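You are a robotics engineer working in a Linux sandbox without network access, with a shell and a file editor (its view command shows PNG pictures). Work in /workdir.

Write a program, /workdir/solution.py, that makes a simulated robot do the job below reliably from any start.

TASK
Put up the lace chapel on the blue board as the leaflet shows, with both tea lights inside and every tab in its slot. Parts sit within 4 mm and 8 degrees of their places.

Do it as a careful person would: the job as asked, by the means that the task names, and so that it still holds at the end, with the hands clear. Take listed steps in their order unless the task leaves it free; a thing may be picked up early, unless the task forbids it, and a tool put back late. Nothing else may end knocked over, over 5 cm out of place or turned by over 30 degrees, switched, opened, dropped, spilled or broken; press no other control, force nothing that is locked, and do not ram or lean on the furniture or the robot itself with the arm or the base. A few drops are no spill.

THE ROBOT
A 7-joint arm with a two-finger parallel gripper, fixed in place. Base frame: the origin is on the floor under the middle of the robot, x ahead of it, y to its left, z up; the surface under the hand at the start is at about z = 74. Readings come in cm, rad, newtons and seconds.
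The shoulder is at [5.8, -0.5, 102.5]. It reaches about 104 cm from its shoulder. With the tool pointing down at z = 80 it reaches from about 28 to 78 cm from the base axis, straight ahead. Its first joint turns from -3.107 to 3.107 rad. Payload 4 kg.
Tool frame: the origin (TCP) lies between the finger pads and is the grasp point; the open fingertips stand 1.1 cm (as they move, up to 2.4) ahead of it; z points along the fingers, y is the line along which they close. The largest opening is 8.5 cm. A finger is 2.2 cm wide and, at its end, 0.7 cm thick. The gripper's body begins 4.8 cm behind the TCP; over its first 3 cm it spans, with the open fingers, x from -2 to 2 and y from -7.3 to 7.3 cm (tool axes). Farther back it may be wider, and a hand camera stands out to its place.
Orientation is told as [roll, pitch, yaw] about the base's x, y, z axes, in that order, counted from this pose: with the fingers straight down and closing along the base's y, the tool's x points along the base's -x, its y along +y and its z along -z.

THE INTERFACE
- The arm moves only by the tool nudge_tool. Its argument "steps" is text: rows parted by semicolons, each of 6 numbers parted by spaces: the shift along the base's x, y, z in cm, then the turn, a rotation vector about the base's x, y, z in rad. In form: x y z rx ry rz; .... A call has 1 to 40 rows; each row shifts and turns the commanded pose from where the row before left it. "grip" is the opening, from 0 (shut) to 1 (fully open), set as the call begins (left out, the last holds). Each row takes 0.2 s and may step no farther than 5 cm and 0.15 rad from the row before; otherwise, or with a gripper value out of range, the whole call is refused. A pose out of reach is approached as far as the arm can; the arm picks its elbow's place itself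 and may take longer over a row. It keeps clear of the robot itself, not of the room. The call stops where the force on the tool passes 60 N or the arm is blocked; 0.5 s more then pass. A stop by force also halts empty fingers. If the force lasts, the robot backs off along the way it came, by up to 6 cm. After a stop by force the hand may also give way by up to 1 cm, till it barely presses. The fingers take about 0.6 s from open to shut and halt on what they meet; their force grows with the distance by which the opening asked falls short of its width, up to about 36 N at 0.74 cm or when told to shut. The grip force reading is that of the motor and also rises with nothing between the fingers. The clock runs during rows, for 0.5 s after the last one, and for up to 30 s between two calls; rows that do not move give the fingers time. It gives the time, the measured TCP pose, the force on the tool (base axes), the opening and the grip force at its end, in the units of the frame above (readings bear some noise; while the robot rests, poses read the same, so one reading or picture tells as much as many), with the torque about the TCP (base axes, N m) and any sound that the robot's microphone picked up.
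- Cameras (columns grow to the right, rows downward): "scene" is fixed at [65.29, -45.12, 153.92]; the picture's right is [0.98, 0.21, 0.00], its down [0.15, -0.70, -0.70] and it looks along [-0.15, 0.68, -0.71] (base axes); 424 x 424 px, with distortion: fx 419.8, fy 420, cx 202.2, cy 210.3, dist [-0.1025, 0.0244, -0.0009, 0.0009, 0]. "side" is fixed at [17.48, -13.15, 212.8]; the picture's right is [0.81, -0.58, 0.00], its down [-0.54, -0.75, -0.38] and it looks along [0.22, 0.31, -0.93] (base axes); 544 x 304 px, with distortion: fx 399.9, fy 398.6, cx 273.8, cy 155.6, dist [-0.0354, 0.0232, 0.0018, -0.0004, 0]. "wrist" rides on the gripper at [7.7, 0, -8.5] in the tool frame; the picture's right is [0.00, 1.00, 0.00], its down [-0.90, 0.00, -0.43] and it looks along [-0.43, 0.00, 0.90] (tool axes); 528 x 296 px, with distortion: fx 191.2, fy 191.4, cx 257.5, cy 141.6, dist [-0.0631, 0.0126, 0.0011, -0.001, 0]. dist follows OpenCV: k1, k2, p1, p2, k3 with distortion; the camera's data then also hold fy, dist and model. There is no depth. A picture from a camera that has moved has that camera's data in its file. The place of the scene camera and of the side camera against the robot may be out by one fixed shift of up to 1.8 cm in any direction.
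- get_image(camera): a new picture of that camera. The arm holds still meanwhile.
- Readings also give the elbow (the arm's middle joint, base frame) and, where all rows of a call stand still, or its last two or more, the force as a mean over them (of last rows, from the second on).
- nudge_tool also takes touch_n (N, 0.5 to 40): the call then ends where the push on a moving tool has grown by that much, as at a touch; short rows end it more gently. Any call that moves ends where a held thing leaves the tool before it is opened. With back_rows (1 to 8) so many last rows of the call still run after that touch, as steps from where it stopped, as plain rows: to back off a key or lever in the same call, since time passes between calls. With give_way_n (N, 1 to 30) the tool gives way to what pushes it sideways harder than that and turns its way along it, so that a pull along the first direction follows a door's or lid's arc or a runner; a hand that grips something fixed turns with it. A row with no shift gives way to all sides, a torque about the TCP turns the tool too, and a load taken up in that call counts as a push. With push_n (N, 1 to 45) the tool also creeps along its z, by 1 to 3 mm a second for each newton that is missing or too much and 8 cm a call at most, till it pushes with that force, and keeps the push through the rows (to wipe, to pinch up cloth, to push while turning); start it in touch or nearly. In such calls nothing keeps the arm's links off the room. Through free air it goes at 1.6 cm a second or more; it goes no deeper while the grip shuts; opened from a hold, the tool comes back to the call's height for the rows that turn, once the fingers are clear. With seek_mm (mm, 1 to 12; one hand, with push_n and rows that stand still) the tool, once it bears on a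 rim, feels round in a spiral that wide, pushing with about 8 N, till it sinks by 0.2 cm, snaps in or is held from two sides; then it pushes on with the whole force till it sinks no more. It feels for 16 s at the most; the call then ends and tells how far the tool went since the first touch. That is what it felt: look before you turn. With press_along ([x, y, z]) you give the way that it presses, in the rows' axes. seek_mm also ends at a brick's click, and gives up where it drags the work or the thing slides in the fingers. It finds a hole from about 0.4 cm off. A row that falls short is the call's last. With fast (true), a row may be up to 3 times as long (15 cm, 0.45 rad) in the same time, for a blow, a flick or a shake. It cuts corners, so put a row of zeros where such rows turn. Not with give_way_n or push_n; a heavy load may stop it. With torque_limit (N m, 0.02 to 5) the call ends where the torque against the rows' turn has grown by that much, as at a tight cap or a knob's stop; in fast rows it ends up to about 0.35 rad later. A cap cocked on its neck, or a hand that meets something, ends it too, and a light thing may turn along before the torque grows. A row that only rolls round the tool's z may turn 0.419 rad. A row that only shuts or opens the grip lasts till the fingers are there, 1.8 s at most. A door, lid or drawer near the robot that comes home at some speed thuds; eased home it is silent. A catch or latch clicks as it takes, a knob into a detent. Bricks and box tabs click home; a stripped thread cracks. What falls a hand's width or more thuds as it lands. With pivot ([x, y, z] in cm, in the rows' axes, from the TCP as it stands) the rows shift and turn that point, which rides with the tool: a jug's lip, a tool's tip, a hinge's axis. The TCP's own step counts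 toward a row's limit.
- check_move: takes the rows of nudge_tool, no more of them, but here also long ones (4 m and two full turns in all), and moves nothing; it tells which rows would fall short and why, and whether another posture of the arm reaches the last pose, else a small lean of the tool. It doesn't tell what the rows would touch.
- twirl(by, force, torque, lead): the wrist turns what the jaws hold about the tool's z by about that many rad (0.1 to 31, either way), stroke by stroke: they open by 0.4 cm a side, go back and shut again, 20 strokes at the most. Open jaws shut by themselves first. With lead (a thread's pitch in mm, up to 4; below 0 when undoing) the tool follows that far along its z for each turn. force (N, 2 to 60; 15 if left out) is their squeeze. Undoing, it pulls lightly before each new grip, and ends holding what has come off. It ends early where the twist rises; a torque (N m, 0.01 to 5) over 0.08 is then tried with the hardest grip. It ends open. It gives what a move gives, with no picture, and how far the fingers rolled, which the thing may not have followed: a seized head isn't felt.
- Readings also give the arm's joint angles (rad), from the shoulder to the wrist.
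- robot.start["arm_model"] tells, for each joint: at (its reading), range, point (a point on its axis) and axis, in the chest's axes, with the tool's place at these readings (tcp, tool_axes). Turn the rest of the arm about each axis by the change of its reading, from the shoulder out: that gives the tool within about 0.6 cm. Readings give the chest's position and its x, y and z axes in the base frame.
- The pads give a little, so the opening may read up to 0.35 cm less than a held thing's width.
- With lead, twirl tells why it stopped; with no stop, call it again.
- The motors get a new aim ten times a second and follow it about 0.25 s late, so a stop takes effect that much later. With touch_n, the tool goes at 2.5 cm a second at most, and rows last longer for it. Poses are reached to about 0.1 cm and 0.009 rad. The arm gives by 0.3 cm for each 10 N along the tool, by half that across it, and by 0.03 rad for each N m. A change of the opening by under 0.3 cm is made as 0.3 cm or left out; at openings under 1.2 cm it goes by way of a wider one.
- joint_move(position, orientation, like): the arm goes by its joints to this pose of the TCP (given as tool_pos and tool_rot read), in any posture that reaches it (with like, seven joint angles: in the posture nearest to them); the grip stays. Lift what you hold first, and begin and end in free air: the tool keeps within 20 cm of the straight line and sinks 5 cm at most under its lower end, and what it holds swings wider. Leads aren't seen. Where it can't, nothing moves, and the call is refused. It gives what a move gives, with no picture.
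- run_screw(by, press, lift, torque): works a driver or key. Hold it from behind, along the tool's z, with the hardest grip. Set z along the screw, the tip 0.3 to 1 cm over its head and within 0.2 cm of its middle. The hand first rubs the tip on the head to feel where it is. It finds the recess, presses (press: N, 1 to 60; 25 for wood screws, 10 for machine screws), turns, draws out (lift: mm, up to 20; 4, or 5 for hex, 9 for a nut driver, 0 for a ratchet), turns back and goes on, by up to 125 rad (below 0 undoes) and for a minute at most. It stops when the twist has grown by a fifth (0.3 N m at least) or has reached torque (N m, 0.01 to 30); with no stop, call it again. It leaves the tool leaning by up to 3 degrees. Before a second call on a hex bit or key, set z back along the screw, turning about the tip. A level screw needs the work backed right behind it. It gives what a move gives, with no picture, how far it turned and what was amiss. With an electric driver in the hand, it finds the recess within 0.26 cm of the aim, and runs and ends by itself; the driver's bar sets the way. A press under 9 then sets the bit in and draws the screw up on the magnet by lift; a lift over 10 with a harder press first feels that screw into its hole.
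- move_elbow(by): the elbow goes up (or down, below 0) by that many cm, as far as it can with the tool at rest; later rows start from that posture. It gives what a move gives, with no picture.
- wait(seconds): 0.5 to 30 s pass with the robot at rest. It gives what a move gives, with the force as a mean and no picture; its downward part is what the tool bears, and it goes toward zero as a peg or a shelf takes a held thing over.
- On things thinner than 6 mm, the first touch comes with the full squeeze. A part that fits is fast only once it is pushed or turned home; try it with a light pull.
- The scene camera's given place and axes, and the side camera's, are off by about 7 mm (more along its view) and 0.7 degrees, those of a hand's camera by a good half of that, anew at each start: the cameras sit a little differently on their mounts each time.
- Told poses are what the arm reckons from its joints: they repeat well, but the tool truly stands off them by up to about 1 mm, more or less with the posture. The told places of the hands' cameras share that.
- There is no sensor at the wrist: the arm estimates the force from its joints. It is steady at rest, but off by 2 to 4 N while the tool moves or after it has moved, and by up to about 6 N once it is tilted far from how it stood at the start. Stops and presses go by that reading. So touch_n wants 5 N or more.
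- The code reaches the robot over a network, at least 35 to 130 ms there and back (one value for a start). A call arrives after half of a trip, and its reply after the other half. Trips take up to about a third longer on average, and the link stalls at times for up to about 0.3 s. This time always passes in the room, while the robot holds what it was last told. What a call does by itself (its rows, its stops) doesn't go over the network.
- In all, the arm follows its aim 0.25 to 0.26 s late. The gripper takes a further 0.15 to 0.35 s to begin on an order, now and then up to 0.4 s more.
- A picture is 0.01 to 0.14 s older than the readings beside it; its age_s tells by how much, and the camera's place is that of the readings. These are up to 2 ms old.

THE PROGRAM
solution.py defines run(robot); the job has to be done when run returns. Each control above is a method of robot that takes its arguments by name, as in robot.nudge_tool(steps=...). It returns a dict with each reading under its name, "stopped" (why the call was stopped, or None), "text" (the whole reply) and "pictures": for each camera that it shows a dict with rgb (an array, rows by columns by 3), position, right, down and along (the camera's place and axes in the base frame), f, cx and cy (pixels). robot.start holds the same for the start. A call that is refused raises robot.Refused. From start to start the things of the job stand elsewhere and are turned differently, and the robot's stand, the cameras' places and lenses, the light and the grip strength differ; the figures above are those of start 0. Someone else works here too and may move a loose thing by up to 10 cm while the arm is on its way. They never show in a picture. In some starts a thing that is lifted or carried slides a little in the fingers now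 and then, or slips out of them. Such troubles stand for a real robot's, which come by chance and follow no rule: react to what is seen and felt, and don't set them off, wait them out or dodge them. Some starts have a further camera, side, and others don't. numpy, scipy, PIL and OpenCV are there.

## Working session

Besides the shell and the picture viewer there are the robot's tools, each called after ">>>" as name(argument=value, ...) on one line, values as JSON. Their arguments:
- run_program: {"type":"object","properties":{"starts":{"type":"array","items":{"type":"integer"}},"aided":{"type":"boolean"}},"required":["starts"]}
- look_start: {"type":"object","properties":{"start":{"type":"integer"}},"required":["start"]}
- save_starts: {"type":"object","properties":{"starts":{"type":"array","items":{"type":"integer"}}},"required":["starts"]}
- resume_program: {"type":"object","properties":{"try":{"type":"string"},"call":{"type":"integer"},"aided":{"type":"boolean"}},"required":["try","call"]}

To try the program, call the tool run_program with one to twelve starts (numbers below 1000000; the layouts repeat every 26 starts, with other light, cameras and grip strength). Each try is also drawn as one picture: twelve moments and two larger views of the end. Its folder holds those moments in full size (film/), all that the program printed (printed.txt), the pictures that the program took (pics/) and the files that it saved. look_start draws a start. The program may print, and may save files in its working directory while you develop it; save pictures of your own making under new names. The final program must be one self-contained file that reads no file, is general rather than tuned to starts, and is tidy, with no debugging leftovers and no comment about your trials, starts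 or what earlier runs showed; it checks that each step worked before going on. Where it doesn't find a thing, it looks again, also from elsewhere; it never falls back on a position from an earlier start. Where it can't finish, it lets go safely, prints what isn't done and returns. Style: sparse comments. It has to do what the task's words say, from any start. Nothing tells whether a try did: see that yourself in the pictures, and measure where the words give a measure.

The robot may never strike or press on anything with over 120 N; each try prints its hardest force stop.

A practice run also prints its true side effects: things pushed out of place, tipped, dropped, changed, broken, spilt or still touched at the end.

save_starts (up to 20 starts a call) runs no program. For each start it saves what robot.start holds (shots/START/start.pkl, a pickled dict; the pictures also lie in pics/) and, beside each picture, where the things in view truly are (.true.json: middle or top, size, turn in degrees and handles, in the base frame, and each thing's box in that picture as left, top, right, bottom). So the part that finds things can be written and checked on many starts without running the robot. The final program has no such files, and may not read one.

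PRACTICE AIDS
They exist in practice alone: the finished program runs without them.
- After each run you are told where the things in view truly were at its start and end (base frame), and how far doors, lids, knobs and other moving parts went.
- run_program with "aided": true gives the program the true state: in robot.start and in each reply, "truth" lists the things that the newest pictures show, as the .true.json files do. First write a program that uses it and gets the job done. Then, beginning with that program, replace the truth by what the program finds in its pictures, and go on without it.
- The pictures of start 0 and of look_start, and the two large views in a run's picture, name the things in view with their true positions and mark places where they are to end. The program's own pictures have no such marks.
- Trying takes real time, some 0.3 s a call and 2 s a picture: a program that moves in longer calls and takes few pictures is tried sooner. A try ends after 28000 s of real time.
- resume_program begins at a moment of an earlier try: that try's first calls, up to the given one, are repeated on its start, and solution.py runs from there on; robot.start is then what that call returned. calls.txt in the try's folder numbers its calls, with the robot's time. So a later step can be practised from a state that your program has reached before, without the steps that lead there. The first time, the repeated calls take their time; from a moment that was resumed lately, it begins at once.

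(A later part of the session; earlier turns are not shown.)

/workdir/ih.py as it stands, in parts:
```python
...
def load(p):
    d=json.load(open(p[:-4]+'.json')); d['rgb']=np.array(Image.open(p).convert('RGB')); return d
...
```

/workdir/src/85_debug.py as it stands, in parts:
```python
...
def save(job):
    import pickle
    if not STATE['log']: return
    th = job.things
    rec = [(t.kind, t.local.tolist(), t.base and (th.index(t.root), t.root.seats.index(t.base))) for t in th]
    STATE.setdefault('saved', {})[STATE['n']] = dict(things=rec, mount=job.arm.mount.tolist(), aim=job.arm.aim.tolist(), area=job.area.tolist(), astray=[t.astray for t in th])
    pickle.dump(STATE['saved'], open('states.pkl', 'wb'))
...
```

View /workdir/v/a.png

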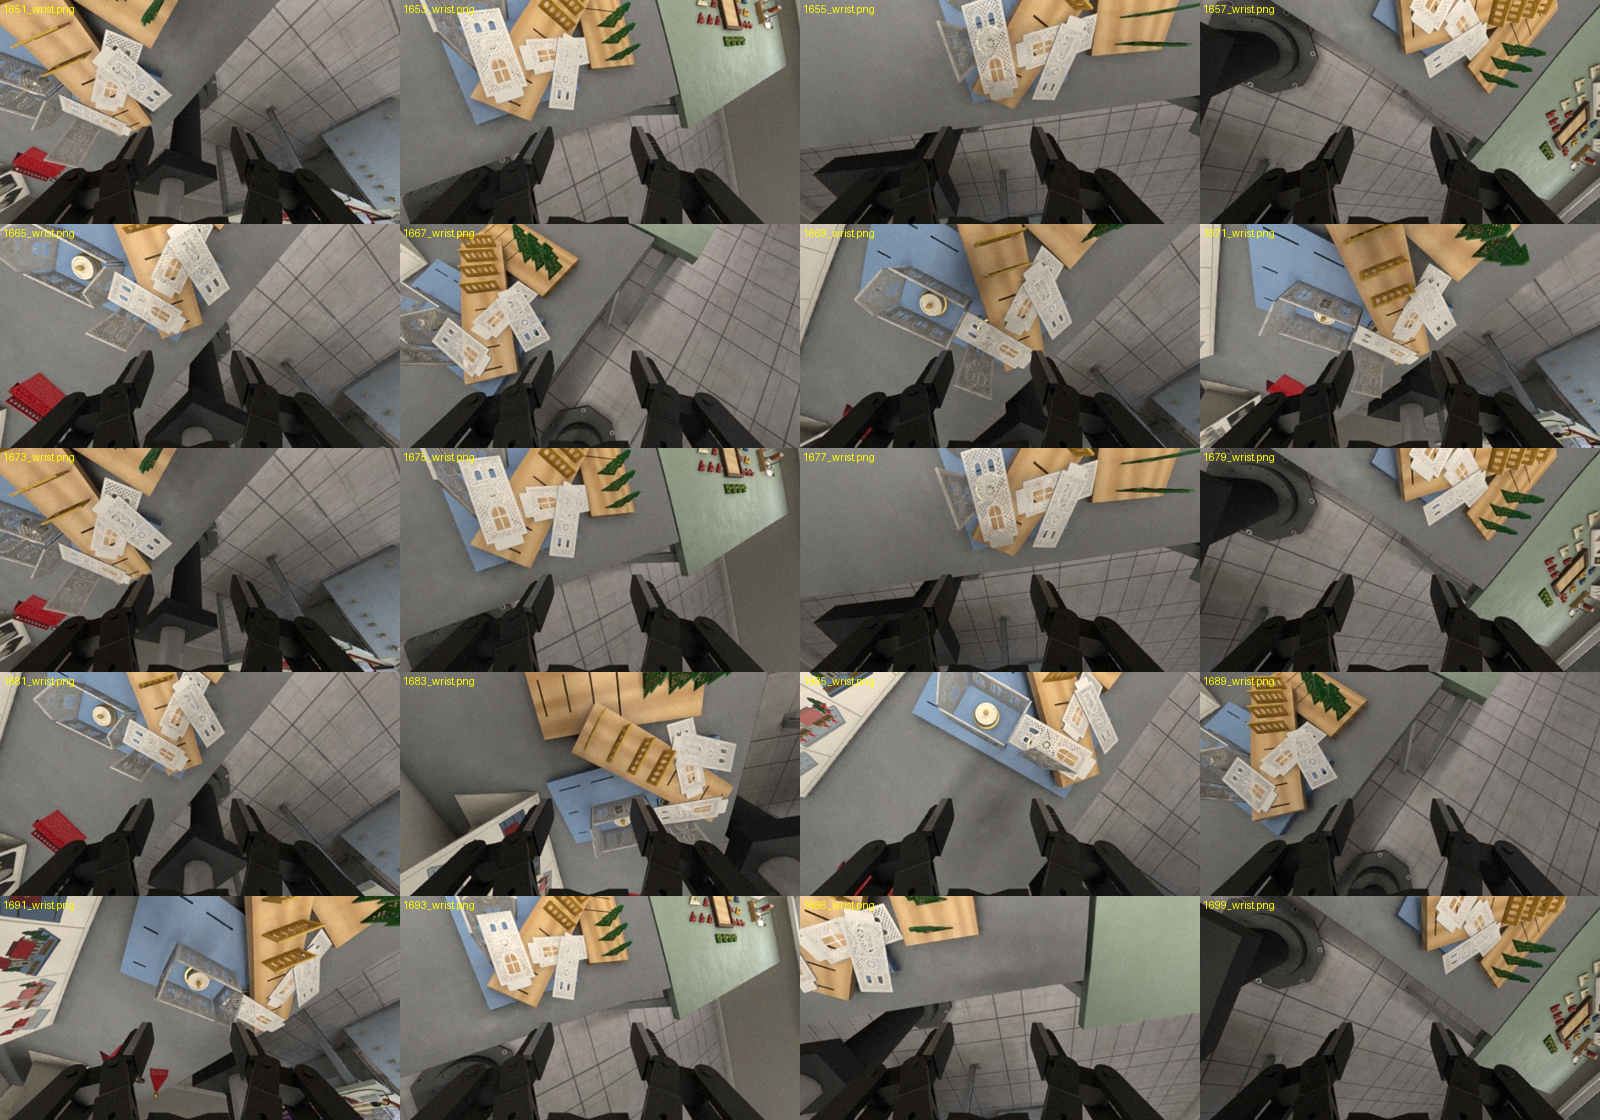

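```bash
cd /workdir && cp -r runs/072_start664/pics keep/pics664 && rm -f v/a.png && python3 - <<'E'
import glob
from PIL import Image, ImageDraw
ps=sorted(glob.glob('runs/072_start664/pics/*.png'),key=lambda p:int(p.split('/')[-1].split('_')[0]))
print(' '.join(p.split('/')[-1].replace('_wrist.png','') for p in ps))
ps=[p for p in ps if 'wrist' in p]
sel=ps[30:150:4]
im=Image.new('RGB',(1600,180*6))
for i,p in enumerate(sel):
    a=Image.open(p).convert('RGB').resize((320,180)); ImageDraw.Draw(a).text((3,3),p.split('/')[-1],fill='yellow'); im.paste(a,(320*(i%5),180*(i//5)))
im.save('v/a.png')
E
```

```text
000_scene.png 000 000_side.png 004 006 010 012 015 017 020 024 026 028 031 033 035 039 042 044 047 051 054 056 059 063 067 069 081 083 095 099 101 103 105 108 118 120 132 136 138 143 146 148 158 209 259 297 299 301 303 305 307 310 312 315 317 322 324 326 336 386 437 467 469 471 473 475 477 479 481 484 486 491 493 495 503 554 604 638 640 642 644 646 648 650 653 655 657 662 664 666 675 724 774 808 810 813 815 817 819 821 823 825 827 832 834 837 846 894 944 972 974 979 981 983 1000 1002 1007 1009 1011 1020 1068 1128 1130 1135 1137 1139 1157 1159 1164 1166 1168 1185 1187 1192 1194 1196 1205 1231 1233 1235 1237 1239 1241 1243 1245 1247 1249 1251 1254 1256 1258 1260 1262 1276 1278 1281 1283 1285 1287 1289 1292 1294 1296 1298 1300 1303 1306 1309 1313 1322 1324 1326 1328 1330 1332 1334 1337 1346 1348 1350 1352 1354 1356 1358 1360 1363 1365 1367 1369 1371 1373 1375 1377 1385 1387 1391 1393 1395 1397 1399 1401 1403 1405 1407 1409 1412 1414 1417 1420 1432 1435 1438 1440 1442 1445 1447 1450 1452 1454 1456 1458 1461 1463 1466 1470 1480 1482 1484 1486 1488 1491 1506 1508 1511 1513 1516 1519 1521 1524 1526 1528 1530 1533 1535 1537 1539 1541 1543 1546 1548 1550 1552 1556 1558 1561 1571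 1573 1575 1577 1580 1591 1593 1596 1598 1600 1603 1605 1609 1617 1620 1622 1624 1626 1628 1630 1633 1641 1645 1647 1649 1651 1653 1655 1657 1665 1667 1669 1671 1673 1675 1677 1679 1681 1683 1685 1689 1691 1693 1696 1699
```

View /workdir/v/a.png

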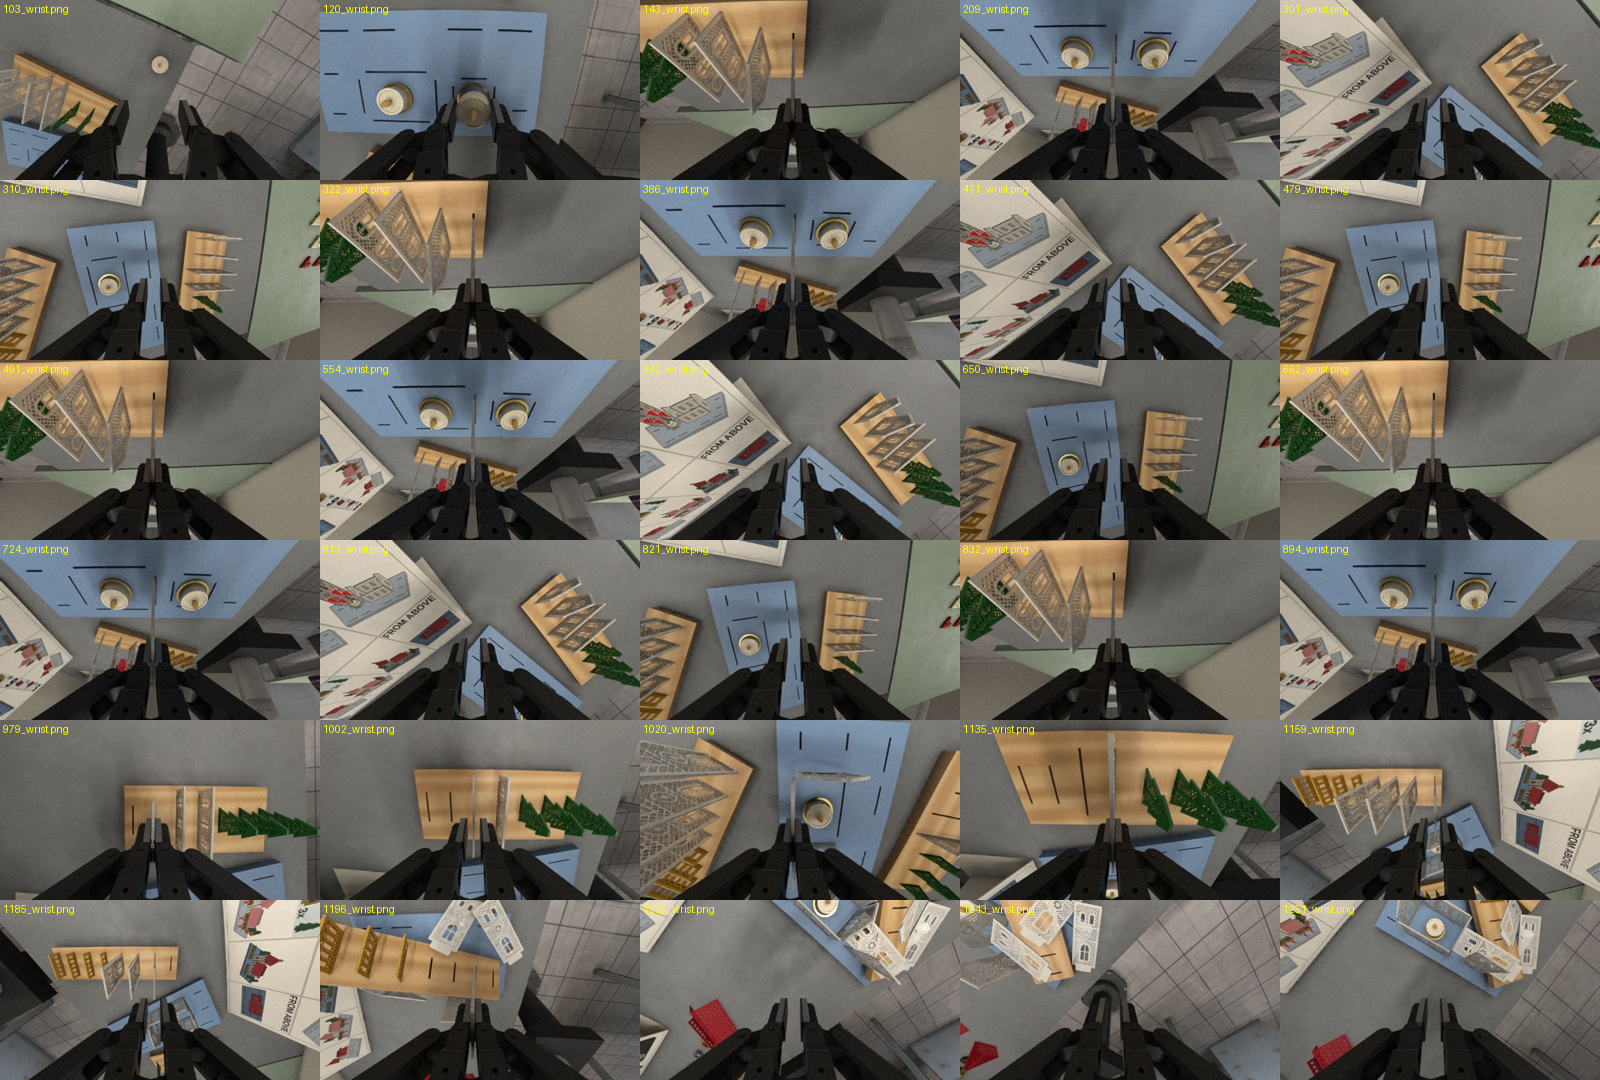

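```bash
cd /workdir && rm -f v/a.png && python3 - <<'E'
import json, numpy as np
from PIL import Image, ImageDraw
ks=[1157,1159,1164,1166,1168,1185,1187,1192,1194,1196,1205,1231]
im=Image.new('RGB',(1584,296*4))
for i,k in enumerate(ks):
    p='keep/pics664/%03d_wrist'%k
    a=Image.open(p+'.png').convert('RGB'); ImageDraw.Draw(a).text((3,3),str(k),fill='yellow'); im.paste(a,(528*(i%3),296*(i//3)))
    print(k,json.load(open(p+'.json')))
im.save('v/a.png')
E
ls -la src; wc -l src/*
```

```text
1157 {'position': [60.18, -11.39, 103.48], 'right': [0.9043, -0.4269, 0.0031], 'down': [-0.3854, -0.8135, 0.4355], 'along': [-0.1834, -0.395, -0.9002], 'f': 191.2, 'cx': 257.5, 'cy': 141.6, 'fy': 191.4, 'dist': [-0.0631, 0.0126, 0.0011, -0.001, 0], 'model': 'radial', 'age_s': 0.052}
1159 {'position': [60.17, -11.51, 99.72], 'right': [0.9035, -0.4286, 0.0025], 'down': [-0.3867, -0.8129, 0.4356], 'along': [-0.1846, -0.3945, -0.9001], 'f': 191.2, 'cx': 257.5, 'cy': 141.6, 'fy': 191.4, 'dist': [-0.0631, 0.0126, 0.0011, -0.001, 0], 'model': 'radial', 'age_s': 0.027}
1164 {'position': [60.1, -11.59, 97.1], 'right': [0.9035, -0.4286, 0.0028], 'down': [-0.3886, -0.8164, 0.4272], 'along': [-0.1808, -0.387, -0.9041], 'f': 191.2, 'cx': 257.5, 'cy': 141.6, 'fy': 191.4, 'dist': [-0.0631, 0.0126, 0.0011, -0.001, 0], 'model': 'radial', 'age_s': 0.04}
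1166 {'position': [47.83, -29.74, 108.77], 'right': [0.0952, -0.9954, -0.0005], 'down': [-0.9033, -0.0866, 0.4202], 'along': [-0.4184, -0.0395, -0.9074], 'f': 191.2, 'cx': 257.5, 'cy': 141.6, 'fy': 191.4, 'dist': [-0.0631, 0.0126, 0.0011, -0.001, 0], 'model': 'radial', 'age_s': 0.039}
1168 {'position': [47.95, -29.75, 99.71], 'right': [0.0969, -0.9953, -0.0004], 'down': [-0.9027, -0.0881, 0.4213], 'along': [-0.4193, -0.0404, -0.9069], 'f': 191.2, 'cx': 257.5, 'cy': 141.6, 'fy': 191.4, 'dist': [-0.0631, 0.0126, 0.0011, -0.001, 0], 'model': 'radial', 'age_s': 0.036}
1185 {'position': [56.73, -9.88, 103.46], 'right': [0.9022, -0.4312, 0.0022], 'down': [-0.3892, -0.8123, 0.4345], 'along': [-0.1855, -0.3928, -0.9008], 'f': 191.2, 'cx': 257.5, 'cy': 141.6, 'fy': 191.4, 'dist': [-0.0631, 0.0126, 0.0011, -0.001, 0], 'model': 'radial', 'age_s': 0.034}
1187 {'position': [56.76, -9.9, 99.79], 'right': [0.9019, -0.4319, 0.0025], 'down': [-0.3901, -0.8121, 0.4339], 'along': [-0.1854, -0.3923, -0.901], 'f': 191.2, 'cx': 257.5, 'cy': 141.6, 'fy': 191.4, 'dist': [-0.0631, 0.0126, 0.0011, -0.001, 0], 'model': 'radial', 'age_s': 0.042}
1192 {'position': [56.72, -9.96, 97.02], 'right': [0.9055, -0.4244, 0.0006], 'down': [-0.3832, -0.8169, 0.431], 'along': [-0.1824, -0.3905, -0.9024], 'f': 191.2, 'cx': 257.5, 'cy': 141.6, 'fy': 191.4, 'dist': [-0.0631, 0.0126, 0.0011, -0.001, 0], 'model': 'radial', 'age_s': 0.025}
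1194 {'position': [38.83, -41.3, 112.61], 'right': [-0.9952, -0.0975, 0.0043], 'down': [-0.086, 0.8964, 0.4348], 'along': [-0.0463, 0.4323, -0.9005], 'f': 191.2, 'cx': 257.5, 'cy': 141.6, 'fy': 191.4, 'dist': [-0.0631, 0.0126, 0.0011, -0.001, 0], 'model': 'radial', 'age_s': 0.037}
1196 {'position': [38.8, -41.55, 101.43], 'right': [-0.9956, -0.0924, -0.0152], 'down': [-0.0905, 0.9066, 0.4121], 'along': [-0.0243, 0.4117, -0.911], 'f': 191.2, 'cx': 257.5, 'cy': 141.6, 'fy': 191.4, 'dist': [-0.0631, 0.0126, 0.0011, -0.001, 0], 'model': 'radial', 'age_s': 0.025}
1205 {'position': [38.85, -41.32, 99.78], 'right': [-0.9953, -0.097, 0.0061], 'down': [-0.0847, 0.8957, 0.4366], 'along': [-0.0478, 0.434, -0.8996], 'f': 191.2, 'cx': 257.5, 'cy': 141.6, 'fy': 191.4, 'dist': [-0.0631, 0.0126, 0.0011, -0.001, 0], 'model': 'radial', 'age_s': 0.048}
1231 {'position': [39.45, -33.46, 107.2], 'right': [-0.724, -0.6898, 0.0077], 'down': [-0.6213, 0.6569, 0.427], 'along': [-0.2997, 0.3044, -0.9042], 'f': 191.2, 'cx': 257.5, 'cy': 141.6, 'fy': 191.4, 'dist': [-0.0631, 0.0126, 0.0011, -0.001, 0], 'model': 'radial', 'age_s': 0.031}
total 128
drwxr-xr-x  2 agent agent  4096 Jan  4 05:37 .
drwxr-xr-x 22 agent agent  4096 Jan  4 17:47 ..
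-rw-r--r--  1 agent agent 15883 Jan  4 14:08 10_model.py
-rw-r--r--  1 agent agent 15704 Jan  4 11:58 20_vision.py
-rw-r--r--  1 agent agent 13591 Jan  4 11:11 25_fallen.py
-rw-r--r--  1 agent agent  4703 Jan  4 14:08 30_arm.py
-rw-r--r--  1 agent agent 55143 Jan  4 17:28 40_job.py
-rw-r--r--  1 agent agent  1929 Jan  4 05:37 85_debug.py
-rw-r--r--  1 agent agent   906 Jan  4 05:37 90_wrap.py
   386 src/10_model.py
   297 src/20_vision.py
   239 src/25_fallen.py
    94 src/30_arm.py
   992 src/40_job.py
    37 src/85_debug.py
    18 src/90_wrap.py
  2063 total
```

View /workdir/v/a.png

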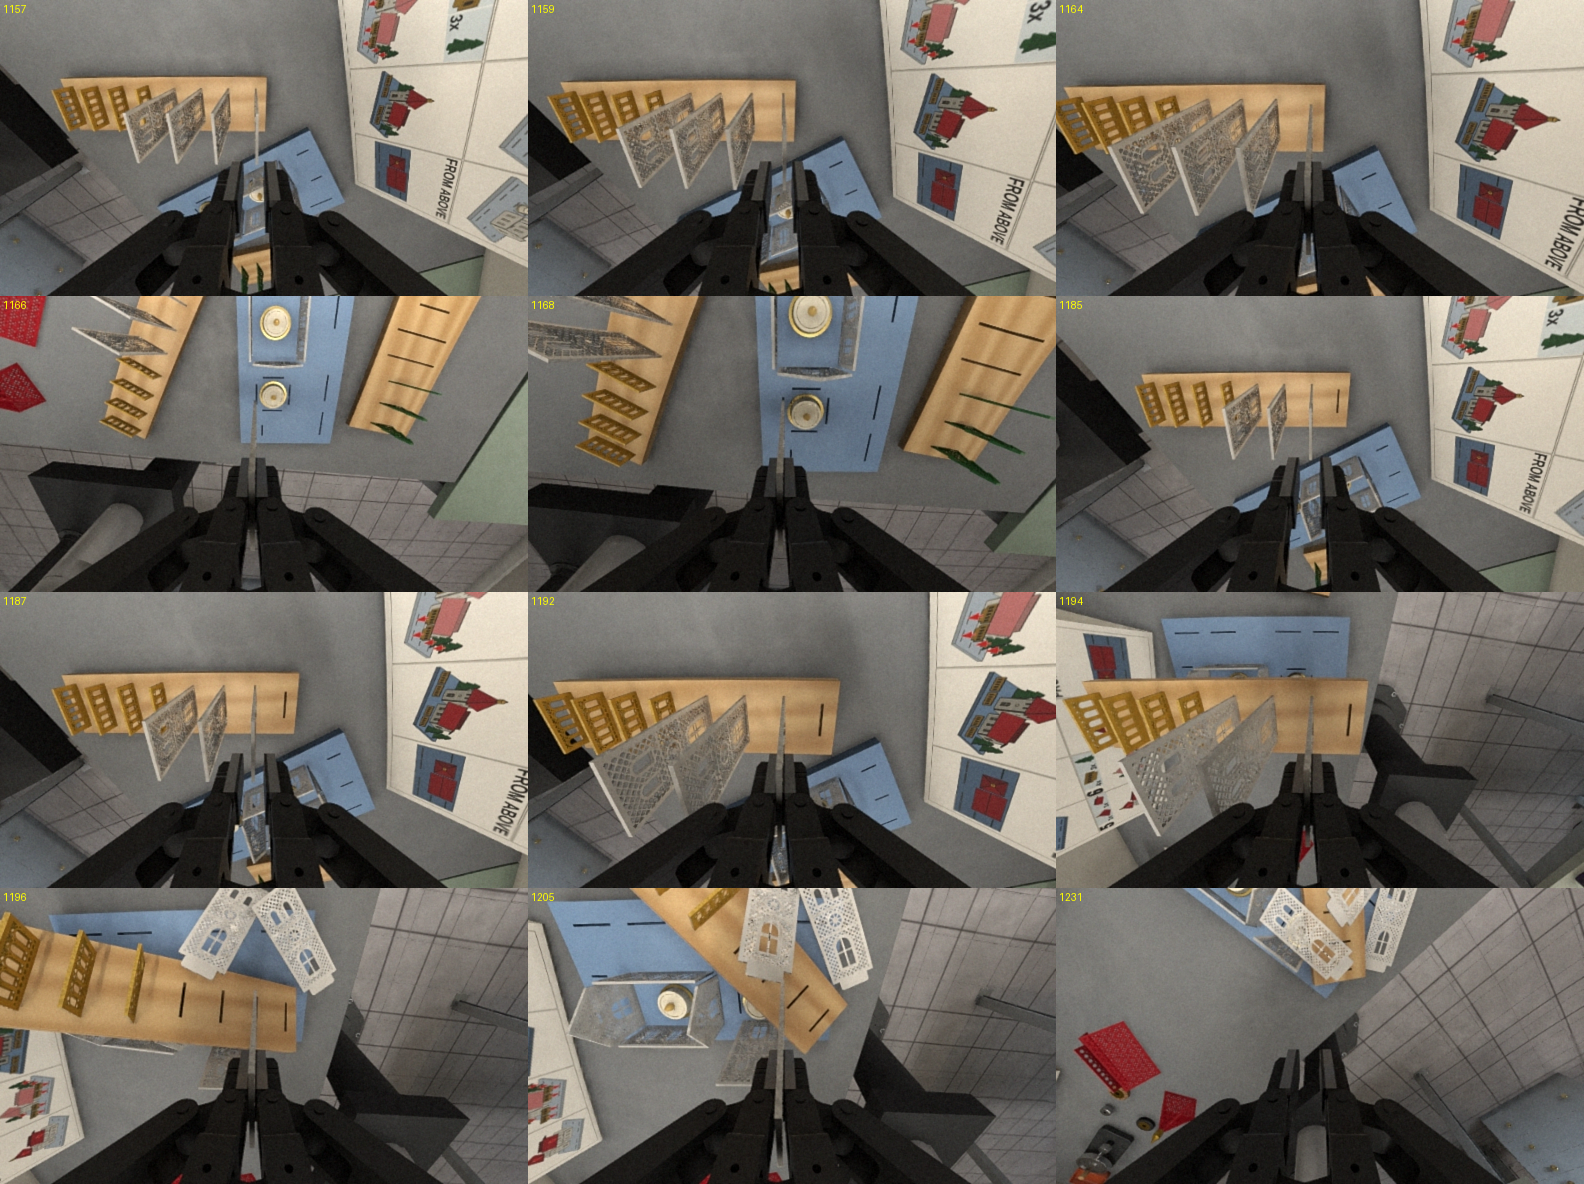

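```bash
cd /workdir && sed -n 1,470p src/40_job.py
```

```text
# ---------------------------------------------------------------- choosing grasps

# The tool's pose in the held part's frame, the widths shut and open, how far the hand comes and goes along its
# fingers, a cost, where the hand stands as it shuts, if the part only then swings into that pose, and whether it
# merely nips the side of a leaning panel.
Grip = namedtuple('Grip', 'pose width opening run cost onset nip', defaults=(0, 0, np.eye(4), False))
SCOOP_LEANS = (0, 0.45, -0.45)
# Where the fingertips hold a sloping side from its lower edge, and how far that side is off the upright.
EAVES = {'roof': ((0, 3.3, 1.65), PI / 4), 'spire': ((0, 2.85, 1.55), 0.46)}
# Tilts in which a part can be let go on the table, each with the cost of ending there; roof and spire fall upright.
TABLE_RESTS = {'tea light': [(0, 2), (PI / 2, np.inf)], 'spire': [(0, 2), (0.4, 5), (1.87, np.inf)],
               'roof': [(0, 2), (1.15, 8)]}


def jaw(kind):
    """A part's width between the pads, and the opening that goes round it."""
    return {'tea light': (3.55, 5.2), 'spire': (1.45, 3.2)}.get(kind, (THICK, 1.3))


def closing(kind, width):
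    """The openings to ask for in turn; a hard or sudden squeeze spoils a tea light, or a panel held by its edges."""
    tender = kind == 'tea light' or kind in PANELS and width > THICK
    return [width + 0.3, width - 0.02, width - 0.35] if tender else [0]


def symmetries(kind):
    count = {'tea light': 16, 'spire': 4}.get(kind, 2)
    return np.array([turn(2 * PI * i / count * Z) for i in range(count)])


@lru_cache(None)
def grasps(kind):
    """Tool poses in a part's frame, and a cost for each."""
    poses, costs = [], []
    for lean in np.radians([*np.arange(-45, 46, 7.5), -3.5, 3.5]):
        dip = 1.1 * abs(np.sin(lean))
        if kind == 'tea light':
            tips = [(-np.sin(lean), 0.55 + dip, 0, 0)]
        elif kind == 'spire':
            tips = [(-0.8 * np.sin(lean), 6.9 + 0.4 * dip, yaw, 0) for yaw in np.arange(0.5, 4) * PI / 8]
        elif kind == 'roof':
            tips = [(-np.sin(lean), 5.05 + dip, 0, 0)]
        else:
            offsets = {'long wall': (0, 1.5, 3), 'fence': (0, 0.8, 1.6), 'fir': (0, 0.5, 1)}.get(kind, (0, 1))
            depths = {min(depth, HEIGHT[kind] - TAB - 0.45 - dip) for depth in (3.9, 3.2, 2.5, 1.8)}
            tips = [(x - 0.46 * depth * np.sin(lean), HEIGHT[kind] - depth, 0,
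                     0.6 * abs(x) + 1.5 * (max(depths) - depth))
                    for x in {sign * x for x in offsets for sign in (1, -1)} for depth in depths]
        for x, z, yaw, cost in tips:
            G = turn(yaw * Z) @ shift([x, 0, z]) @ turn(lean * Y) @ DOWN @ shift(-tip_length(jaw(kind)[0]) * Z)
            inside = carry(inv(G), cloud(kind))
            if (inside[:, 2] > -3.5 - np.clip(abs(inside[:, 0]) - 2.5, 0, 4)).all():
                poses.append(G)
                costs.append(cost + 2 * abs(lean) + 2 * lean ** 2)
    return np.array(poses), np.array(costs)


def crowding(room):
    return 2 * np.maximum(0, 1.2 - room) ** 2 + 60 * np.maximum(0, 0.4 - room)


class Access:
    """What it costs to have the hand at one place in each grasp, depending on which neighbours stand there."""

    def __init__(self, spot, fixed, changing):
        self.poses = spot.pose @ symmetries(spot.kind)[:, None] @ grasps(spot.kind)[0]
        self.shape, poses = self.poses.shape[:2], self.poses.reshape(-1, 4, 4)
        corners = np.array([(10.2, 0, -9, 1), (8.5, 0, -14.4, 1), (-6.5, 0, -8.4, 1)])
        self.base = (20 * np.maximum(0, np.maximum(strain(poses), strain(raised(poses, 5))))
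                     + 0.3 * np.maximum(0, strain(raised(poses, 15))) + awkwardness(poses)
                     + 10 * np.maximum(0, TABLE + DECK + 1.5 - (poses[:, 2] @ corners.T).min(1)))
        usable = self.base < self.base.min() + 40

        def room(thing):
            points = carry(thing.pose, cloud(thing.kind))
            points = points[norm((points - spot.pose[:3, 3])[:, :2], axis=1) < 25]
            if thing.kind == 'spire':
                points = np.concatenate([points - d * Z for d in range(0, 9)])
            distances = np.zeros(len(poses))
            distances[usable] = clearance(poses[usable], jaw(spot.kind)[1], points)
            return distances - (thing.kind == 'leaflet')

        self.room = np.min([room(thing) for thing in fixed if thing is not spot.root], 0)
        self.rooms = {thing: room(thing) for thing in changing if thing is not spot}
        self.costs = lru_cache(None)(self.costs)

    def costs(self, present):
        room = np.min([self.room] + [self.rooms[thing] for thing in present if thing in self.rooms], 0)
        return (self.base + crowding(room)).reshape(self.shape)


def plan(parts, seats, fixed):
    """The next transfer in the easiest order for a step: the part, the grip, its seat and its turn there."""
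    picks = {part: Access(part, fixed, parts) for part in parts}
    puts = {seat: Access(seat, fixed + parts, seats) for seat in seats}

    @lru_cache(None)
    def best(left, filled):
        options = []
        for part, seat in product(parts, seats):
            if part in left and seat not in filled and part.kind == seat.kind:
                pick, put = picks[part].costs(left), puts[seat].costs(filled)
                total = pick.min(0) + put.min(0) + grasps(part.kind)[1]
                g = total.argmin()
                i = pick[:, g].argmin()
                alike = puts[seat].poses[:, g, :, 0] @ picks[part].poses[i, g, :, 0] * (part.kind == 'tea light')
                first, second = symmetries(part.kind)[[i, (put[:, g] - alike).argmin()]]
                grip = Grip(first @ grasps(part.kind)[0][g], *jaw(part.kind), cost=total[g])
                neighbours = sum(norm(other.pose[:3, 3] - part.pose[:3, 3]) < 4 for other in [*left, *fixed]
                                 if other.kind in PANELS) - 1
                options.append((total[g] + 2 * (neighbours > 1) + best(left - {part}, filled | {seat})[0],
                                part, grip, seat, second @ first.T))
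        return min(options, key=itemgetter(0), default=(0,))

    trace('plan cost %.1f' % best(frozenset(parts), frozenset())[0])
    return best(frozenset(parts), frozenset())[1:]


def pinches(kind):
    """Grips across a panel's edges, from every side, to several depths, and also a little askew."""
    pad = np.array(list(product(np.linspace(-1.1, 1.1, 45), [0], np.linspace(-2.2, 0, 45))))
    styles = [(0.2, 0), (0.4, 0), (0.7, 0), (1.1, 0), (0.2, 0.22), (0.2, -0.22)]
    for (width, spot), angle, (depth, skew) in product(PINCHES[kind], np.radians(np.arange(9, 360, 18)), styles):
        frame = shift([spot, 0, HEIGHT[kind] / 2]) @ turn(PI / 2 * Y) if kind == 'long wall' else shift(spot * Z)
        R = turn(angle * X) @ turn(PI / 2 * Z) @ DOWN
        levels = pad @ R[1, :3] * np.sign(R[1, 2])
        contact = pad[abs(levels.max() - levels - depth - abs(skew) * width / 2 + 0.07) < 0.08].mean(0)
        G = frame @ turn(skew * Z) @ shift(0.07 * np.sign(R[1, 2]) * Y) @ R @ shift(-tip_length(width) * Z - contact)
        if clearance(G, width + 1.4, cloud(kind))[0] > 0.3 and abs(R[1, 2]) > 3 * abs(skew):
            yield Grip(G, width, width + 1.4, 5, 4 + 0.4 * norm(frame[:3, 3] - middle(kind)) + 15 * abs(skew)
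                       + (2.7 - 1.5 * R[1, 2] ** 2) / depth + 20 * (kind == 'fir' and spot == TAB))


def aslant(end, lean, depth, slant):
    """A grip by the faces at a sheet's end, with the fingers aslant to them as they shut."""
    edge, aside = (tip_length(THICK) - depth) * Z, depth * np.tan(slant) / 2 + 0.15 * np.sign(slant)
    return Grip(shift(end) @ turn(lean * Y) @ DOWN @ shift(-edge), THICK, 2.5, 5, 11 - 3 * depth + 4 * abs(slant),
                shift(edge) @ turn(slant * X) @ shift(aside * Y - edge))


def scoops(kind):
    """Grips in which one finger reaches under a lying panel's end."""
    for lean, depth, slant in product(SCOOP_LEANS, (1.1, 1.7), (-0.62, -0.35, 0.35, 0.62)):
        reach = outline(kind) @ turn(lean * Y)[:3, 2]
        yield aslant(outline(kind)[reach > reach.max() - 0.01].mean(0), lean, depth, slant)


def sideways(kind, side, lean, z, depth):
    """The tool's pose for a grip by the faces at a panel's side."""
    half = np.array(PANELS[kind])
    x = np.interp(z + 0.5, half[:, 1], half[:, 0]) - depth
    return shift([side * x, 0, z]) @ turn(side * lean * Y) @ DOWN @ shift(-tip_length(THICK) * Z)


def nips(kind):
    """Grips in which one finger reaches in behind a leaning panel from the side."""
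    heights = middle(kind)[2] + [-0.45, 0.55, 2.3][:int(HEIGHT[kind] / 3)]
    slants, depths = (-0.7, -0.45, 0.45, 0.7), (0.25, 0.65)
    for side, lean, z, slant, depth in product((1, -1), (0.5, 0.65, 0.85), heights, slants, depths):
        G, contact = sideways(kind, side, lean, z, depth), shift((z + 0.5) * Z)
        onset = inv(G) @ contact @ turn(slant * X) @ inv(contact) @ G
        if clearance([G @ onset @ shift(-d * Z) for d in range(5)], 3.2, cloud(kind)).min() > 0.1:
            yield Grip(G, THICK, 3.2, 5, 38 - 3 * depth - 15 * lean, onset, True)


def leans(T):
    return 0.55 < T[2, 2] < 0.94 and abs(T[2, 0]) < 0.2


def scooping(grip):
    return not np.allclose(grip.onset, np.eye(4))


@lru_cache(None)
def rescue_grips(kind):
    """Grips for a part in any attitude."""
    width, opening = jaw(kind)
    tip, usual = shift(tip_length(width) * Z), list(zip(*grasps(kind)))
    if kind in PANELS:
        for side, lean, z, depth in product((1, -1), (0.78, 1), np.arange(2.6, HEIGHT[kind] - 0.8), (1.2, 2)):
            usual.append((sideways(kind, side, lean, z, depth), 9 - 1.5 * depth))
        for side in (1, -1):
            usual.append((shift([side * max(0, PANELS[kind][-1][0] - 0.7), 0, HEIGHT[kind] - 2]) @ DOWN @ inv(tip), 7))
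    else:
        usual += [(G @ tip @ turn(lean * Y) @ inv(tip) @ shift(-0.6 * Z), cost + 3)
                  for G, cost in usual for lean in (-0.2, 0.2) if G[2, 2] > -0.8]
        if kind == 'tea light':
            usual += [(shift(1.8 * Z) @ DOWN @ G, cost) for G, cost in usual]
        elif kind == 'spire':
            usual += [(shift(7.8 * Z) @ turn(lean * Y) @ DOWN @ shift([x, 0, depth]) @ inv(tip), 8 - 3 * depth)
                      for lean, x, depth in product((0.95, 1.2, 1.45, 1.7), (0, 0.5), (0.5, 0.8))]
    grips = [Grip(G, width, opening, 5, cost) for G, cost in usual]
    if kind in EAVES:
        spot, slope = EAVES[kind]
        grips += [Grip(shift(spot) @ turn(slope * X) @ turn(lean * Y) @ shift(-tip_length(THICK) * Z), THICK, 1.3, 5, 6)
                  for lean in (0, 0.5, -0.5)]
    if kind == 'roof':
        grips += [aslant(HEIGHT[kind] * Z, 0, 1.4, slant) for slant in (0.12, 0.24, 0.36)]
    return grips + [*scoops(kind), *nips(kind), *pinches(kind)] if kind in PANELS else grips


def enclosing(poses, opening, points):
    """Whether any of the points lies between the pads at each pose."""
    centre, half = (tip_length(opening) - 2) * Z, [1.1, opening / 2, 2]
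    return np.array([(abs(carry(inv(T), points) - centre) < half).all(1).any() for T in poses], bool)


def effort(poses, width, opening, things):
    """What it costs to take or leave a part at each of these poses, coming and going along the fingers."""
    stages = [poses @ shift(-d * Z) for d in (0, 2.5, 5)]
    stages += [raised(stages[-1], 5), raised(poses, 1.4), raised(poses, 3)]
    tilt = np.arccos(np.clip(-poses[:, 2, 2], -1, 1))
    plates = [thing for thing in things if thing.kind in PLATES]
    floor = np.min([headroom(poses, size, plates) for size in (width, opening)], 0)
    costs = (20 * np.max([strain(stage).clip(0) for stage in stages], 0) + awkwardness(poses)
             + 2 * tilt ** 2 + 100 * (tilt > 1.25) - 300 * floor.clip(None, 0))
    usable = costs < 60
    points = clouds([thing for thing in things if thing.kind not in PLATES])
    points = points[norm(points - poses[:, :3, 3].mean(0), axis=1) < 14 + 2.5 * (points[:, 2] - TABLE)]
    costs[usable] += crowding(np.min([clearance(stage[usable], opening, points) for stage in stages]
                                     + [clearance(poses[usable], width, points)], 0))
    usable[usable] = ~enclosing(poses[usable], opening, points)
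    return np.where(usable, costs, 1000)


def efforts(kind, T, grips, things, taking):
    """The effort for a part at one pose, for each of its turns and each grip."""
    blocks = []
    for (width, opening), group in groupby(grips, itemgetter(1, 2)):
        tools = T @ symmetries(kind)[:, None] @ [grip.pose @ grip.onset if taking else grip.pose for grip in group]
        opening = opening if taking else loosened(width, opening)
        blocks.append(effort(tools.reshape(-1, 4, 4), width, opening, things).reshape(tools.shape[:2]))
    return np.concatenate(blocks, 1) + [1000 * (grip.nip and taking and not leans(T)) for grip in grips]


def loosened(width, opening):
    return 1.3 if width == THICK else opening


def overhangs(kind, things):
    """Places on the decks where a panel can lie with its end over the edge, ready to be scooped."""
    tree, grips, options = KDTree(clouds([thing for thing in things if thing.kind not in PLATES])), [*scoops(kind)], []
    for plate, side, lean in product([thing for thing in things if thing.kind in PLATES], range(4), SCOOP_LEANS):
        out, half = np.roll(PLATES[plate.kind], side)
        lying = turn(PI / 2 * Z) @ turn(PI / 2 * X) @ turn(-lean * Y) @ shift(-middle(kind))
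        inset = max(0.6, carry(lying, outline(kind))[:, 0].max() - 2.6)
        for along in np.linspace(2.5 - half, half - 2.5, int(half)):
            spot = turn(side * PI / 2 * Z) @ shift([out - inset, along, DECK + THICK / 2])
            place = Thing('deck', spot @ lying, plate)
            if tree.query(carry(place.pose, cloud(kind)))[0].min() > 1:
                cost = (efforts(kind, place.pose, grips, things, True) + [grip.cost for grip in grips]).min()
                options.append((cost - 0.3 * min(8, tree.query(carry(place.pose, middle(kind)))[0]), place))
    chosen = []
    for cost, place in sorted(options, key=itemgetter(0)):
        if cost < 60 and all(apart(kind, place.pose, other.pose) > 5 for other in chosen):
            chosen.append(place)
    return chosen[:10]


def shunning(poses, tried):
    return sum(8 * (norm(poses - T, axis=(-2, -1)) < 1.2) for T in tried)


def plan_rescue(part, rests, things, shunned):
    """The first transfer in the easiest chain that takes a part to a seat of its own, by way of other resting places.
    Each rest is a place and what it costs to end there; the shunned tool poses have been tried."""
    kind, turns, grips = part.kind, symmetries(part.kind), rescue_grips(part.kind)
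    own = np.array([grip.cost for grip in grips])
    loose = np.array([grip.width != THICK for grip in grips]) * (1000 if kind == 'fir' else 30)
    tools = part.pose @ turns[:, None] @ [grip.pose for grip in grips]
    upright = abs(part.pose[2, 1]) < 0.15
    prying = np.array([scooping(grip) for grip in grips]) * 30 * (upright if kind in PANELS else not upright)
    start = efforts(kind, part.pose, grips, things, True) + own + prying + shunning(tools, shunned)
    leave = np.array([efforts(kind, raised(place.pose, 0.9 * (place.kind == 'deck')), grips, things, False)
                      + loose * (place.kind in PANELS) for place, _ in rests])
    values = np.array([value for _, value in rests], float)
    onward = (leave.min(1) + values[:, None]).min(0) + own
    for r in np.flatnonzero(np.isinf(values)):
        values[r] = 6 + (efforts(kind, rests[r][0].pose, grips, things, True) + onward).min()
    total = start.min(0) + leave.min(1) + values[:, None]
    r, g = np.unravel_index(total.argmin(), total.shape)
    trace('RESCUE cost %.1f = pick %.1f (own %.1f) put %.1f then %.1f' % (total[r, g], start[:, g].min(), own[g], leave[r, :, g].min(), values[r]), 'w', grips[g][1:3], 'at', grips[g].pose[:3, 3].round(1), 'dir', grips[g].pose[:3, 2].round(2), 'to', rests[r][0].kind, rests[r][0].root.kind)
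    first, second = turns[start[:, g].argmin()], turns[leave[r, :, g].argmin()]
    return grips[g]._replace(pose=first @ grips[g].pose, cost=total[r, g]), rests[r][0], second @ first.T


def lies_flat(part):
    return part.kind in PANELS and abs(part.pose[2, 1]) > 0.992


def touches(part, way, plates):
    """Poses from which the shut fingers can move a part: on its face if it lies flat, else behind it."""
    body, centre = carry(part.pose, cloud(part.kind)), carry(part.pose, middle(part.kind))
    tip, heading = shift(-tip_length(0) * Z), np.arctan2(way[1], way[0])
    if lies_flat(part):
        face = shift(centre + THICK / 2 * Z) @ DOWN
        return [face @ turn(yaw * Z) @ turn(lean * Y) @ shift(1.1 * np.sign(lean) * X) @ tip
                for yaw in np.arange(12) * PI / 6 for lean in (0, 0.3, -0.3, 0.6, -0.6)]
    across, found = np.cross(way, Z), []
    for aside in (0, 2, -2, 3.5, -3.5) if part.kind in PANELS else [0]:
        lane = body[abs((body - centre) @ across - aside) < 0.8]
        if len(lane) < 3:
            continue
        spot = centre + aside * across + ((lane - centre) @ way).min() * way + max(TABLE + 0.03 - centre[2], -1) * Z
        poses = np.array([shift(spot - (1.9 - 0.3 * (quarters % 2)) * way) @ turn((heading + quarters * PI / 2) * Z)
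                          @ DOWN @ tip for quarters in range(4)])
        while headroom(np.array([shift(d * way) @ poses[0] for d in range(6)]), 0, plates).min() < 0.15:
            poses = raised(poses, 0.04)
        found += [T for T in poses if T[2, 3] - tip_length(0) < lane[:, 2].max() - 0.2]
    return found


def plan_slide(part, things, area, shunned):
    """The cost and the poses of a stroke with shut fingers that slides a part to where it is easier to take."""
    body, centre = carry(part.pose, cloud(part.kind)), carry(part.pose, middle(part.kind))
    plates, options = [thing for thing in things if thing.kind in PLATES], [(np.inf,)]
    level = unit(np.cross(part.pose[:3, 1] + 0.1 * part.pose[:3, 2], Z))
    grips = rescue_grips(part.kind)
    own, slack = [grip.cost for grip in grips], 0.5 if lies_flat(part) else 1
    lengths = (2, 4, 7) if part.kind in PANELS else (2, 3.6)
    choices = (range(8), lengths, (0, 0.7, -0.7)) if lies_flat(part) else (range(0, 8, 2), lengths, [0])

    def move(step, spin):
        return shift(centre + step) @ turn(spin * Z) @ shift(-centre)

    for eighths, length, spin in product(*choices):
        way = carry(turn(eighths * PI / 4 * Z), level)
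        swept = np.array([carry(move(s * length * way, s * spin), body) for s in np.linspace(0, 1, 30)])
        free = np.array([outside(piece, swept) for thing in things for piece in thing.bodies])
        ends, starts = np.array([centre, centre + (length + 0.5) * way])[:, :2], touches(part, way, plates)
        if not starts or ((free[:, 0] > 0.3) & (free.min(1) < -0.03)).sum() > 3 or outside(area, ends[1]) > -0.5:
            continue
        stroke = np.array([move(s * (length + slack) * way, 1.35 * s * spin) @ starts for s in np.linspace(0, 1, 4)])
        costs = np.max([effort(poses, 0, 0, things) for poses in stroke], 0) + shunning(stroke[-1], shunned)
        costs += abs((stroke[0, :, :3] @ [0, 0, tip_length(0), 1] - centre) @ np.cross(way, Z)) * (not lies_flat(part))
        after = efforts(part.kind, move(length * way, spin) @ part.pose, grips, things, True) + own
        brink = any(outside(plate.bodies[0][4:, :2], ends).prod() < 0 for plate in plates)
        options.append((costs.min() + min(after.min() + length, 65 - length) + 4 * abs(spin) + 12 * brink,
                        *stroke[:, costs.argmin()]))
        trace('   slide', way.round(2), length, spin, brink, 'cost %.1f then %.1f' % (costs.min(), after.min()))
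    return min(options, key=itemgetter(0))


# ---------------------------------------------------------------- the job

LIFT = 2.5  # how far a part is drawn up before it travels
EASY, CRAMPED = 60, 150  # the most that such a move may cost
WANTED = [('board', 1, 0.55), ('narrow rack', 1, 0.6), ('wide rack', 1, 0.6), ('spire', 1, 0.62), ('roof', 1, 0.42),
          ('tea light', 2, 0.72)]
OVERVIEWS = [[(70, 30, 30), (20, 30, 30), (-30, 30, 30), (-45, 38, 50), (-10, 38, 50), (25, 38, 50), (60, 38, 50)],
             [(85, 30, 40), (45, 50, 55), (45, 25, 26), (5, 50, 55), (-5, 25, 26), (-30, 50, 55), (-65, 30, 40)]]


def offsets(grip):
    """Where else to try a slot, along and across it, the likeliest first."""
    doubt = np.array((0.06, 0.06) if not grip.run else (0.15, 0.05) if grip.width == THICK else (0.05, 0.2))
    grid = 0.09 * np.array(list(product(range(-6, 7), repeat=2)))
    if grip.nip:
        doubt, grid = np.array((0.5, 0.035)), grid * [2.6, 1]
    odds = norm(grid / doubt, axis=1)
    return [(0, 0)] + [grid[i] for i in np.argsort(odds, kind='stable')[1:] if odds[i] < 3.1]


def overview(azimuth, tilt, radius=42):
    return (shift(SHOULDER) @ turn(np.radians(azimuth) * Z) @ shift([radius, 0, 26]) @ turn(-np.radians(tilt) * Y)
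            @ turn(PI * Z) @ DOWN @ shift(-CAMERA))


def viewpoints(point, obstacles, count, distance=26):
    """Tool poses that show a point from directions as unlike each other as the arm and the room allow."""
    azimuth = np.arctan2(point[1], point[0] - SHOULDER[0])
    ways = np.concatenate([circle(np.sin(a), np.cos(a), 12) for a in np.radians([3, 25, 40, 52])])
    hands = np.array([turn(azimuth * Z) @ turn(-tilt * Y) @ turn((PI + spin) * Z) @ DOWN @ shift(-CAMERA)
                      for spin in (0, 0.8, -0.8, 1.6, -1.6) for tilt in (0, 0.35, 0.7, -0.3)])
    poses = (np.array([shift(point + distance * way) for way in ways])[:, None] @ hands).reshape(-1, 4, 4)
    x, y, z = (inv(poses @ LENS) @ np.r_[point, 1])[:, :3].T
    poses = poses[(abs(x) < 0.9 * z) & (abs(y + 0.3 * z) < 0.22 * z) & (strain(poses) < -0.5)]
    poses = poses[clearance(poses, 5.2, obstacles) > 3]
    if not len(poses):
        return []
    eyes, chosen = (poses @ LENS)[:, :3, 3], [0]
    while len(chosen) < count:
        chosen.append(norm(eyes[:, None] - eyes[chosen], axis=-1).min(1).round(1).argmax())
    return [poses[i] for i in [0] + sorted(set(chosen) - {0}, key=lambda i: joints(poses[i])[0][5])]


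def low_way(poses, hold, things, area):
    """Bends a way round or closely over the things, so that a tea light stays level on it and cannot fall far."""
    points, ends = clouds(things), (np.array(poses)[[0, -1]] @ hold)[:, :3, 3]
    grid = KDTree(np.mgrid[-10:100:1.5, -90:90:1.5].reshape(2, -1).T)
    tops = np.array([points[near, 2].max(initial=TABLE + DECK) - TABLE
                     for near in KDTree(points[:, :2]).query_ball_point(grid.data, 4.3)])
    beyond = abs(norm(grid.data - SHOULDER[:2], axis=1) - 50) - 20
    toll = 1 + (tops - 5).clip(0) ** 2 + 4 * (outside(area, grid.data) + 1).clip(0) ** 2 + beyond.clip(0) ** 2
    first, *cells = grid.query(ends[:, :2])[1]
    before = dijkstra(grid.sparse_distance_matrix(grid, 3.5).multiply(toll).tocsr(), True, first, True)[1]
    while cells[0] != first:
        cells.insert(0, before[cells[0]])
    spots = [ends[0, :2], *grid.data[cells[1:-1]], ends[1, :2]]
    yaws = [np.arctan2(T[1, 0] - T[0, 1], T[0, 0] + T[1, 1]) for T in np.array(poses) @ hold]

    @lru_cache(None)
    def lowest(i, j):
        options = np.array([flat(*spots[i], yaws[j], TABLE + DECK + h) @ inv(hold) for h in np.arange(2, 14, 0.25)])
        distances = norm(points[:, :2] - spots[i], axis=1)
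        under = points[distances < 3.4, 2].max(initial=TABLE)
        lack = np.max([1 - clearance(options, jaw('tea light')[0], points[distances < 30]), (strain(options) - 0.4) / 2,
                       under + 1.1 - (options @ hold)[:, 2, 3]], 0).clip(0)
        return options[lack.argmin()] if lack.min() < 0.4 else None

    # The hand turns on the way, at its end or at its beginning.
    even = np.linspace(0, 1, 2 * max(len(spots), len(yaws)))
    early, late = (2 * even).clip(0, 1), (2 * even - 1).clip(0, 1)
    timings = np.transpose([(even, early, late), (even, late, early)], (1, 2, 0)) * [len(spots) - 1, len(yaws) - 1]
    paths = [[lowest(*step) for step in np.unique(timing, axis=0)] for timing in timings.round().astype(int)]
    path = min([path for path in paths if all(T is not None for T in path)], default=[],
               key=lambda path: sum((T[2, 3] - TABLE) ** 2 * (0.3 + away(T, U)) for T, U in zip(path, path[1:])))
    return [raised(T, max(A[2, 3], B[2, 3]) - T[2, 3]) for A, B in zip(path, path[1:]) for T in (A, B)]


class Job:
    def __init__(self, robot):
        self.arm = Arm(robot)
        self.things, self.first_views = [], []
        self.board = self.area = None
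        self.held = self.hold = self.grip = None

    def occupant(self, seat):
        return next((thing for thing in self.things if thing.base is seat), None)

    def empty_slots(self, plate):
        litter = clouds([thing for thing in self.things if thing.astray])
        return [seat for seat in plate.seats if seat.kind in PANELS and not self.occupant(seat)
                and (norm(litter - seat.pose[:3, 3], axis=1) > 2).all()]

    def room_along(self, path, points):
        room = min(clearance(path, 5.2, points).min(), headroom(np.array(path), 5.2, []).min())
        if self.held:
            body = cloud(self.held.kind)
            low, high = body.min(0) - 2.5 * Z, body.max(0)
            for T in path:
                local = carry(inv(T @ self.hold), points)
                room = min(room, norm(local - np.clip(local, low, high), axis=1).min(),
                           carry(T @ self.hold, body)[:, 2].min() - TABLE)
        return room

    def cross(self, goal, above):
        """Rises, and crosses to a pose over the goal; gives the way down from there."""
        points, start, routes = clouds(self.things), self.arm.aim, []
        if self.held and self.held.kind == 'tea light':
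            path = low_way([start, *swing(start, goal, self.arm.angles[4:]), goal], self.hold, self.things, self.area)
            trace('low way', path and np.round([(T @ self.hold)[2, 3] - TABLE for T in path[::2]], 1))
            if path:
                down = column(goal, max(path[-1][2, 3], goal[2, 3] + min(above, 4)))[::-1]
                self.arm.follow(path + down[:1])
                return down
        for top in np.arange(max(goal[2, 3] + above, TABLE + 18), max(goal[2, 3] + above + 1, TABLE + 50), 2):
            up, down = column(start, top), column(goal, top)[::-1]
            across = [up[-1]] + swing(up[-1], down[0], self.arm.angles[4:]) + [down[0]]
            routes.append((self.room_along(across, points), up[1:-1] + across, down))
            if routes[-1][0] > 2.5:
                break
        _, path, down = max(routes, key=itemgetter(0))
        trace('go over z %.1f room %.1f strain %.1f' % (down[0][2, 3], max(r[0] for r in routes), strain(np.array(path + down)).max()))
        self.arm.follow(path)
        self.arm.lift_elbow()
        return down
```

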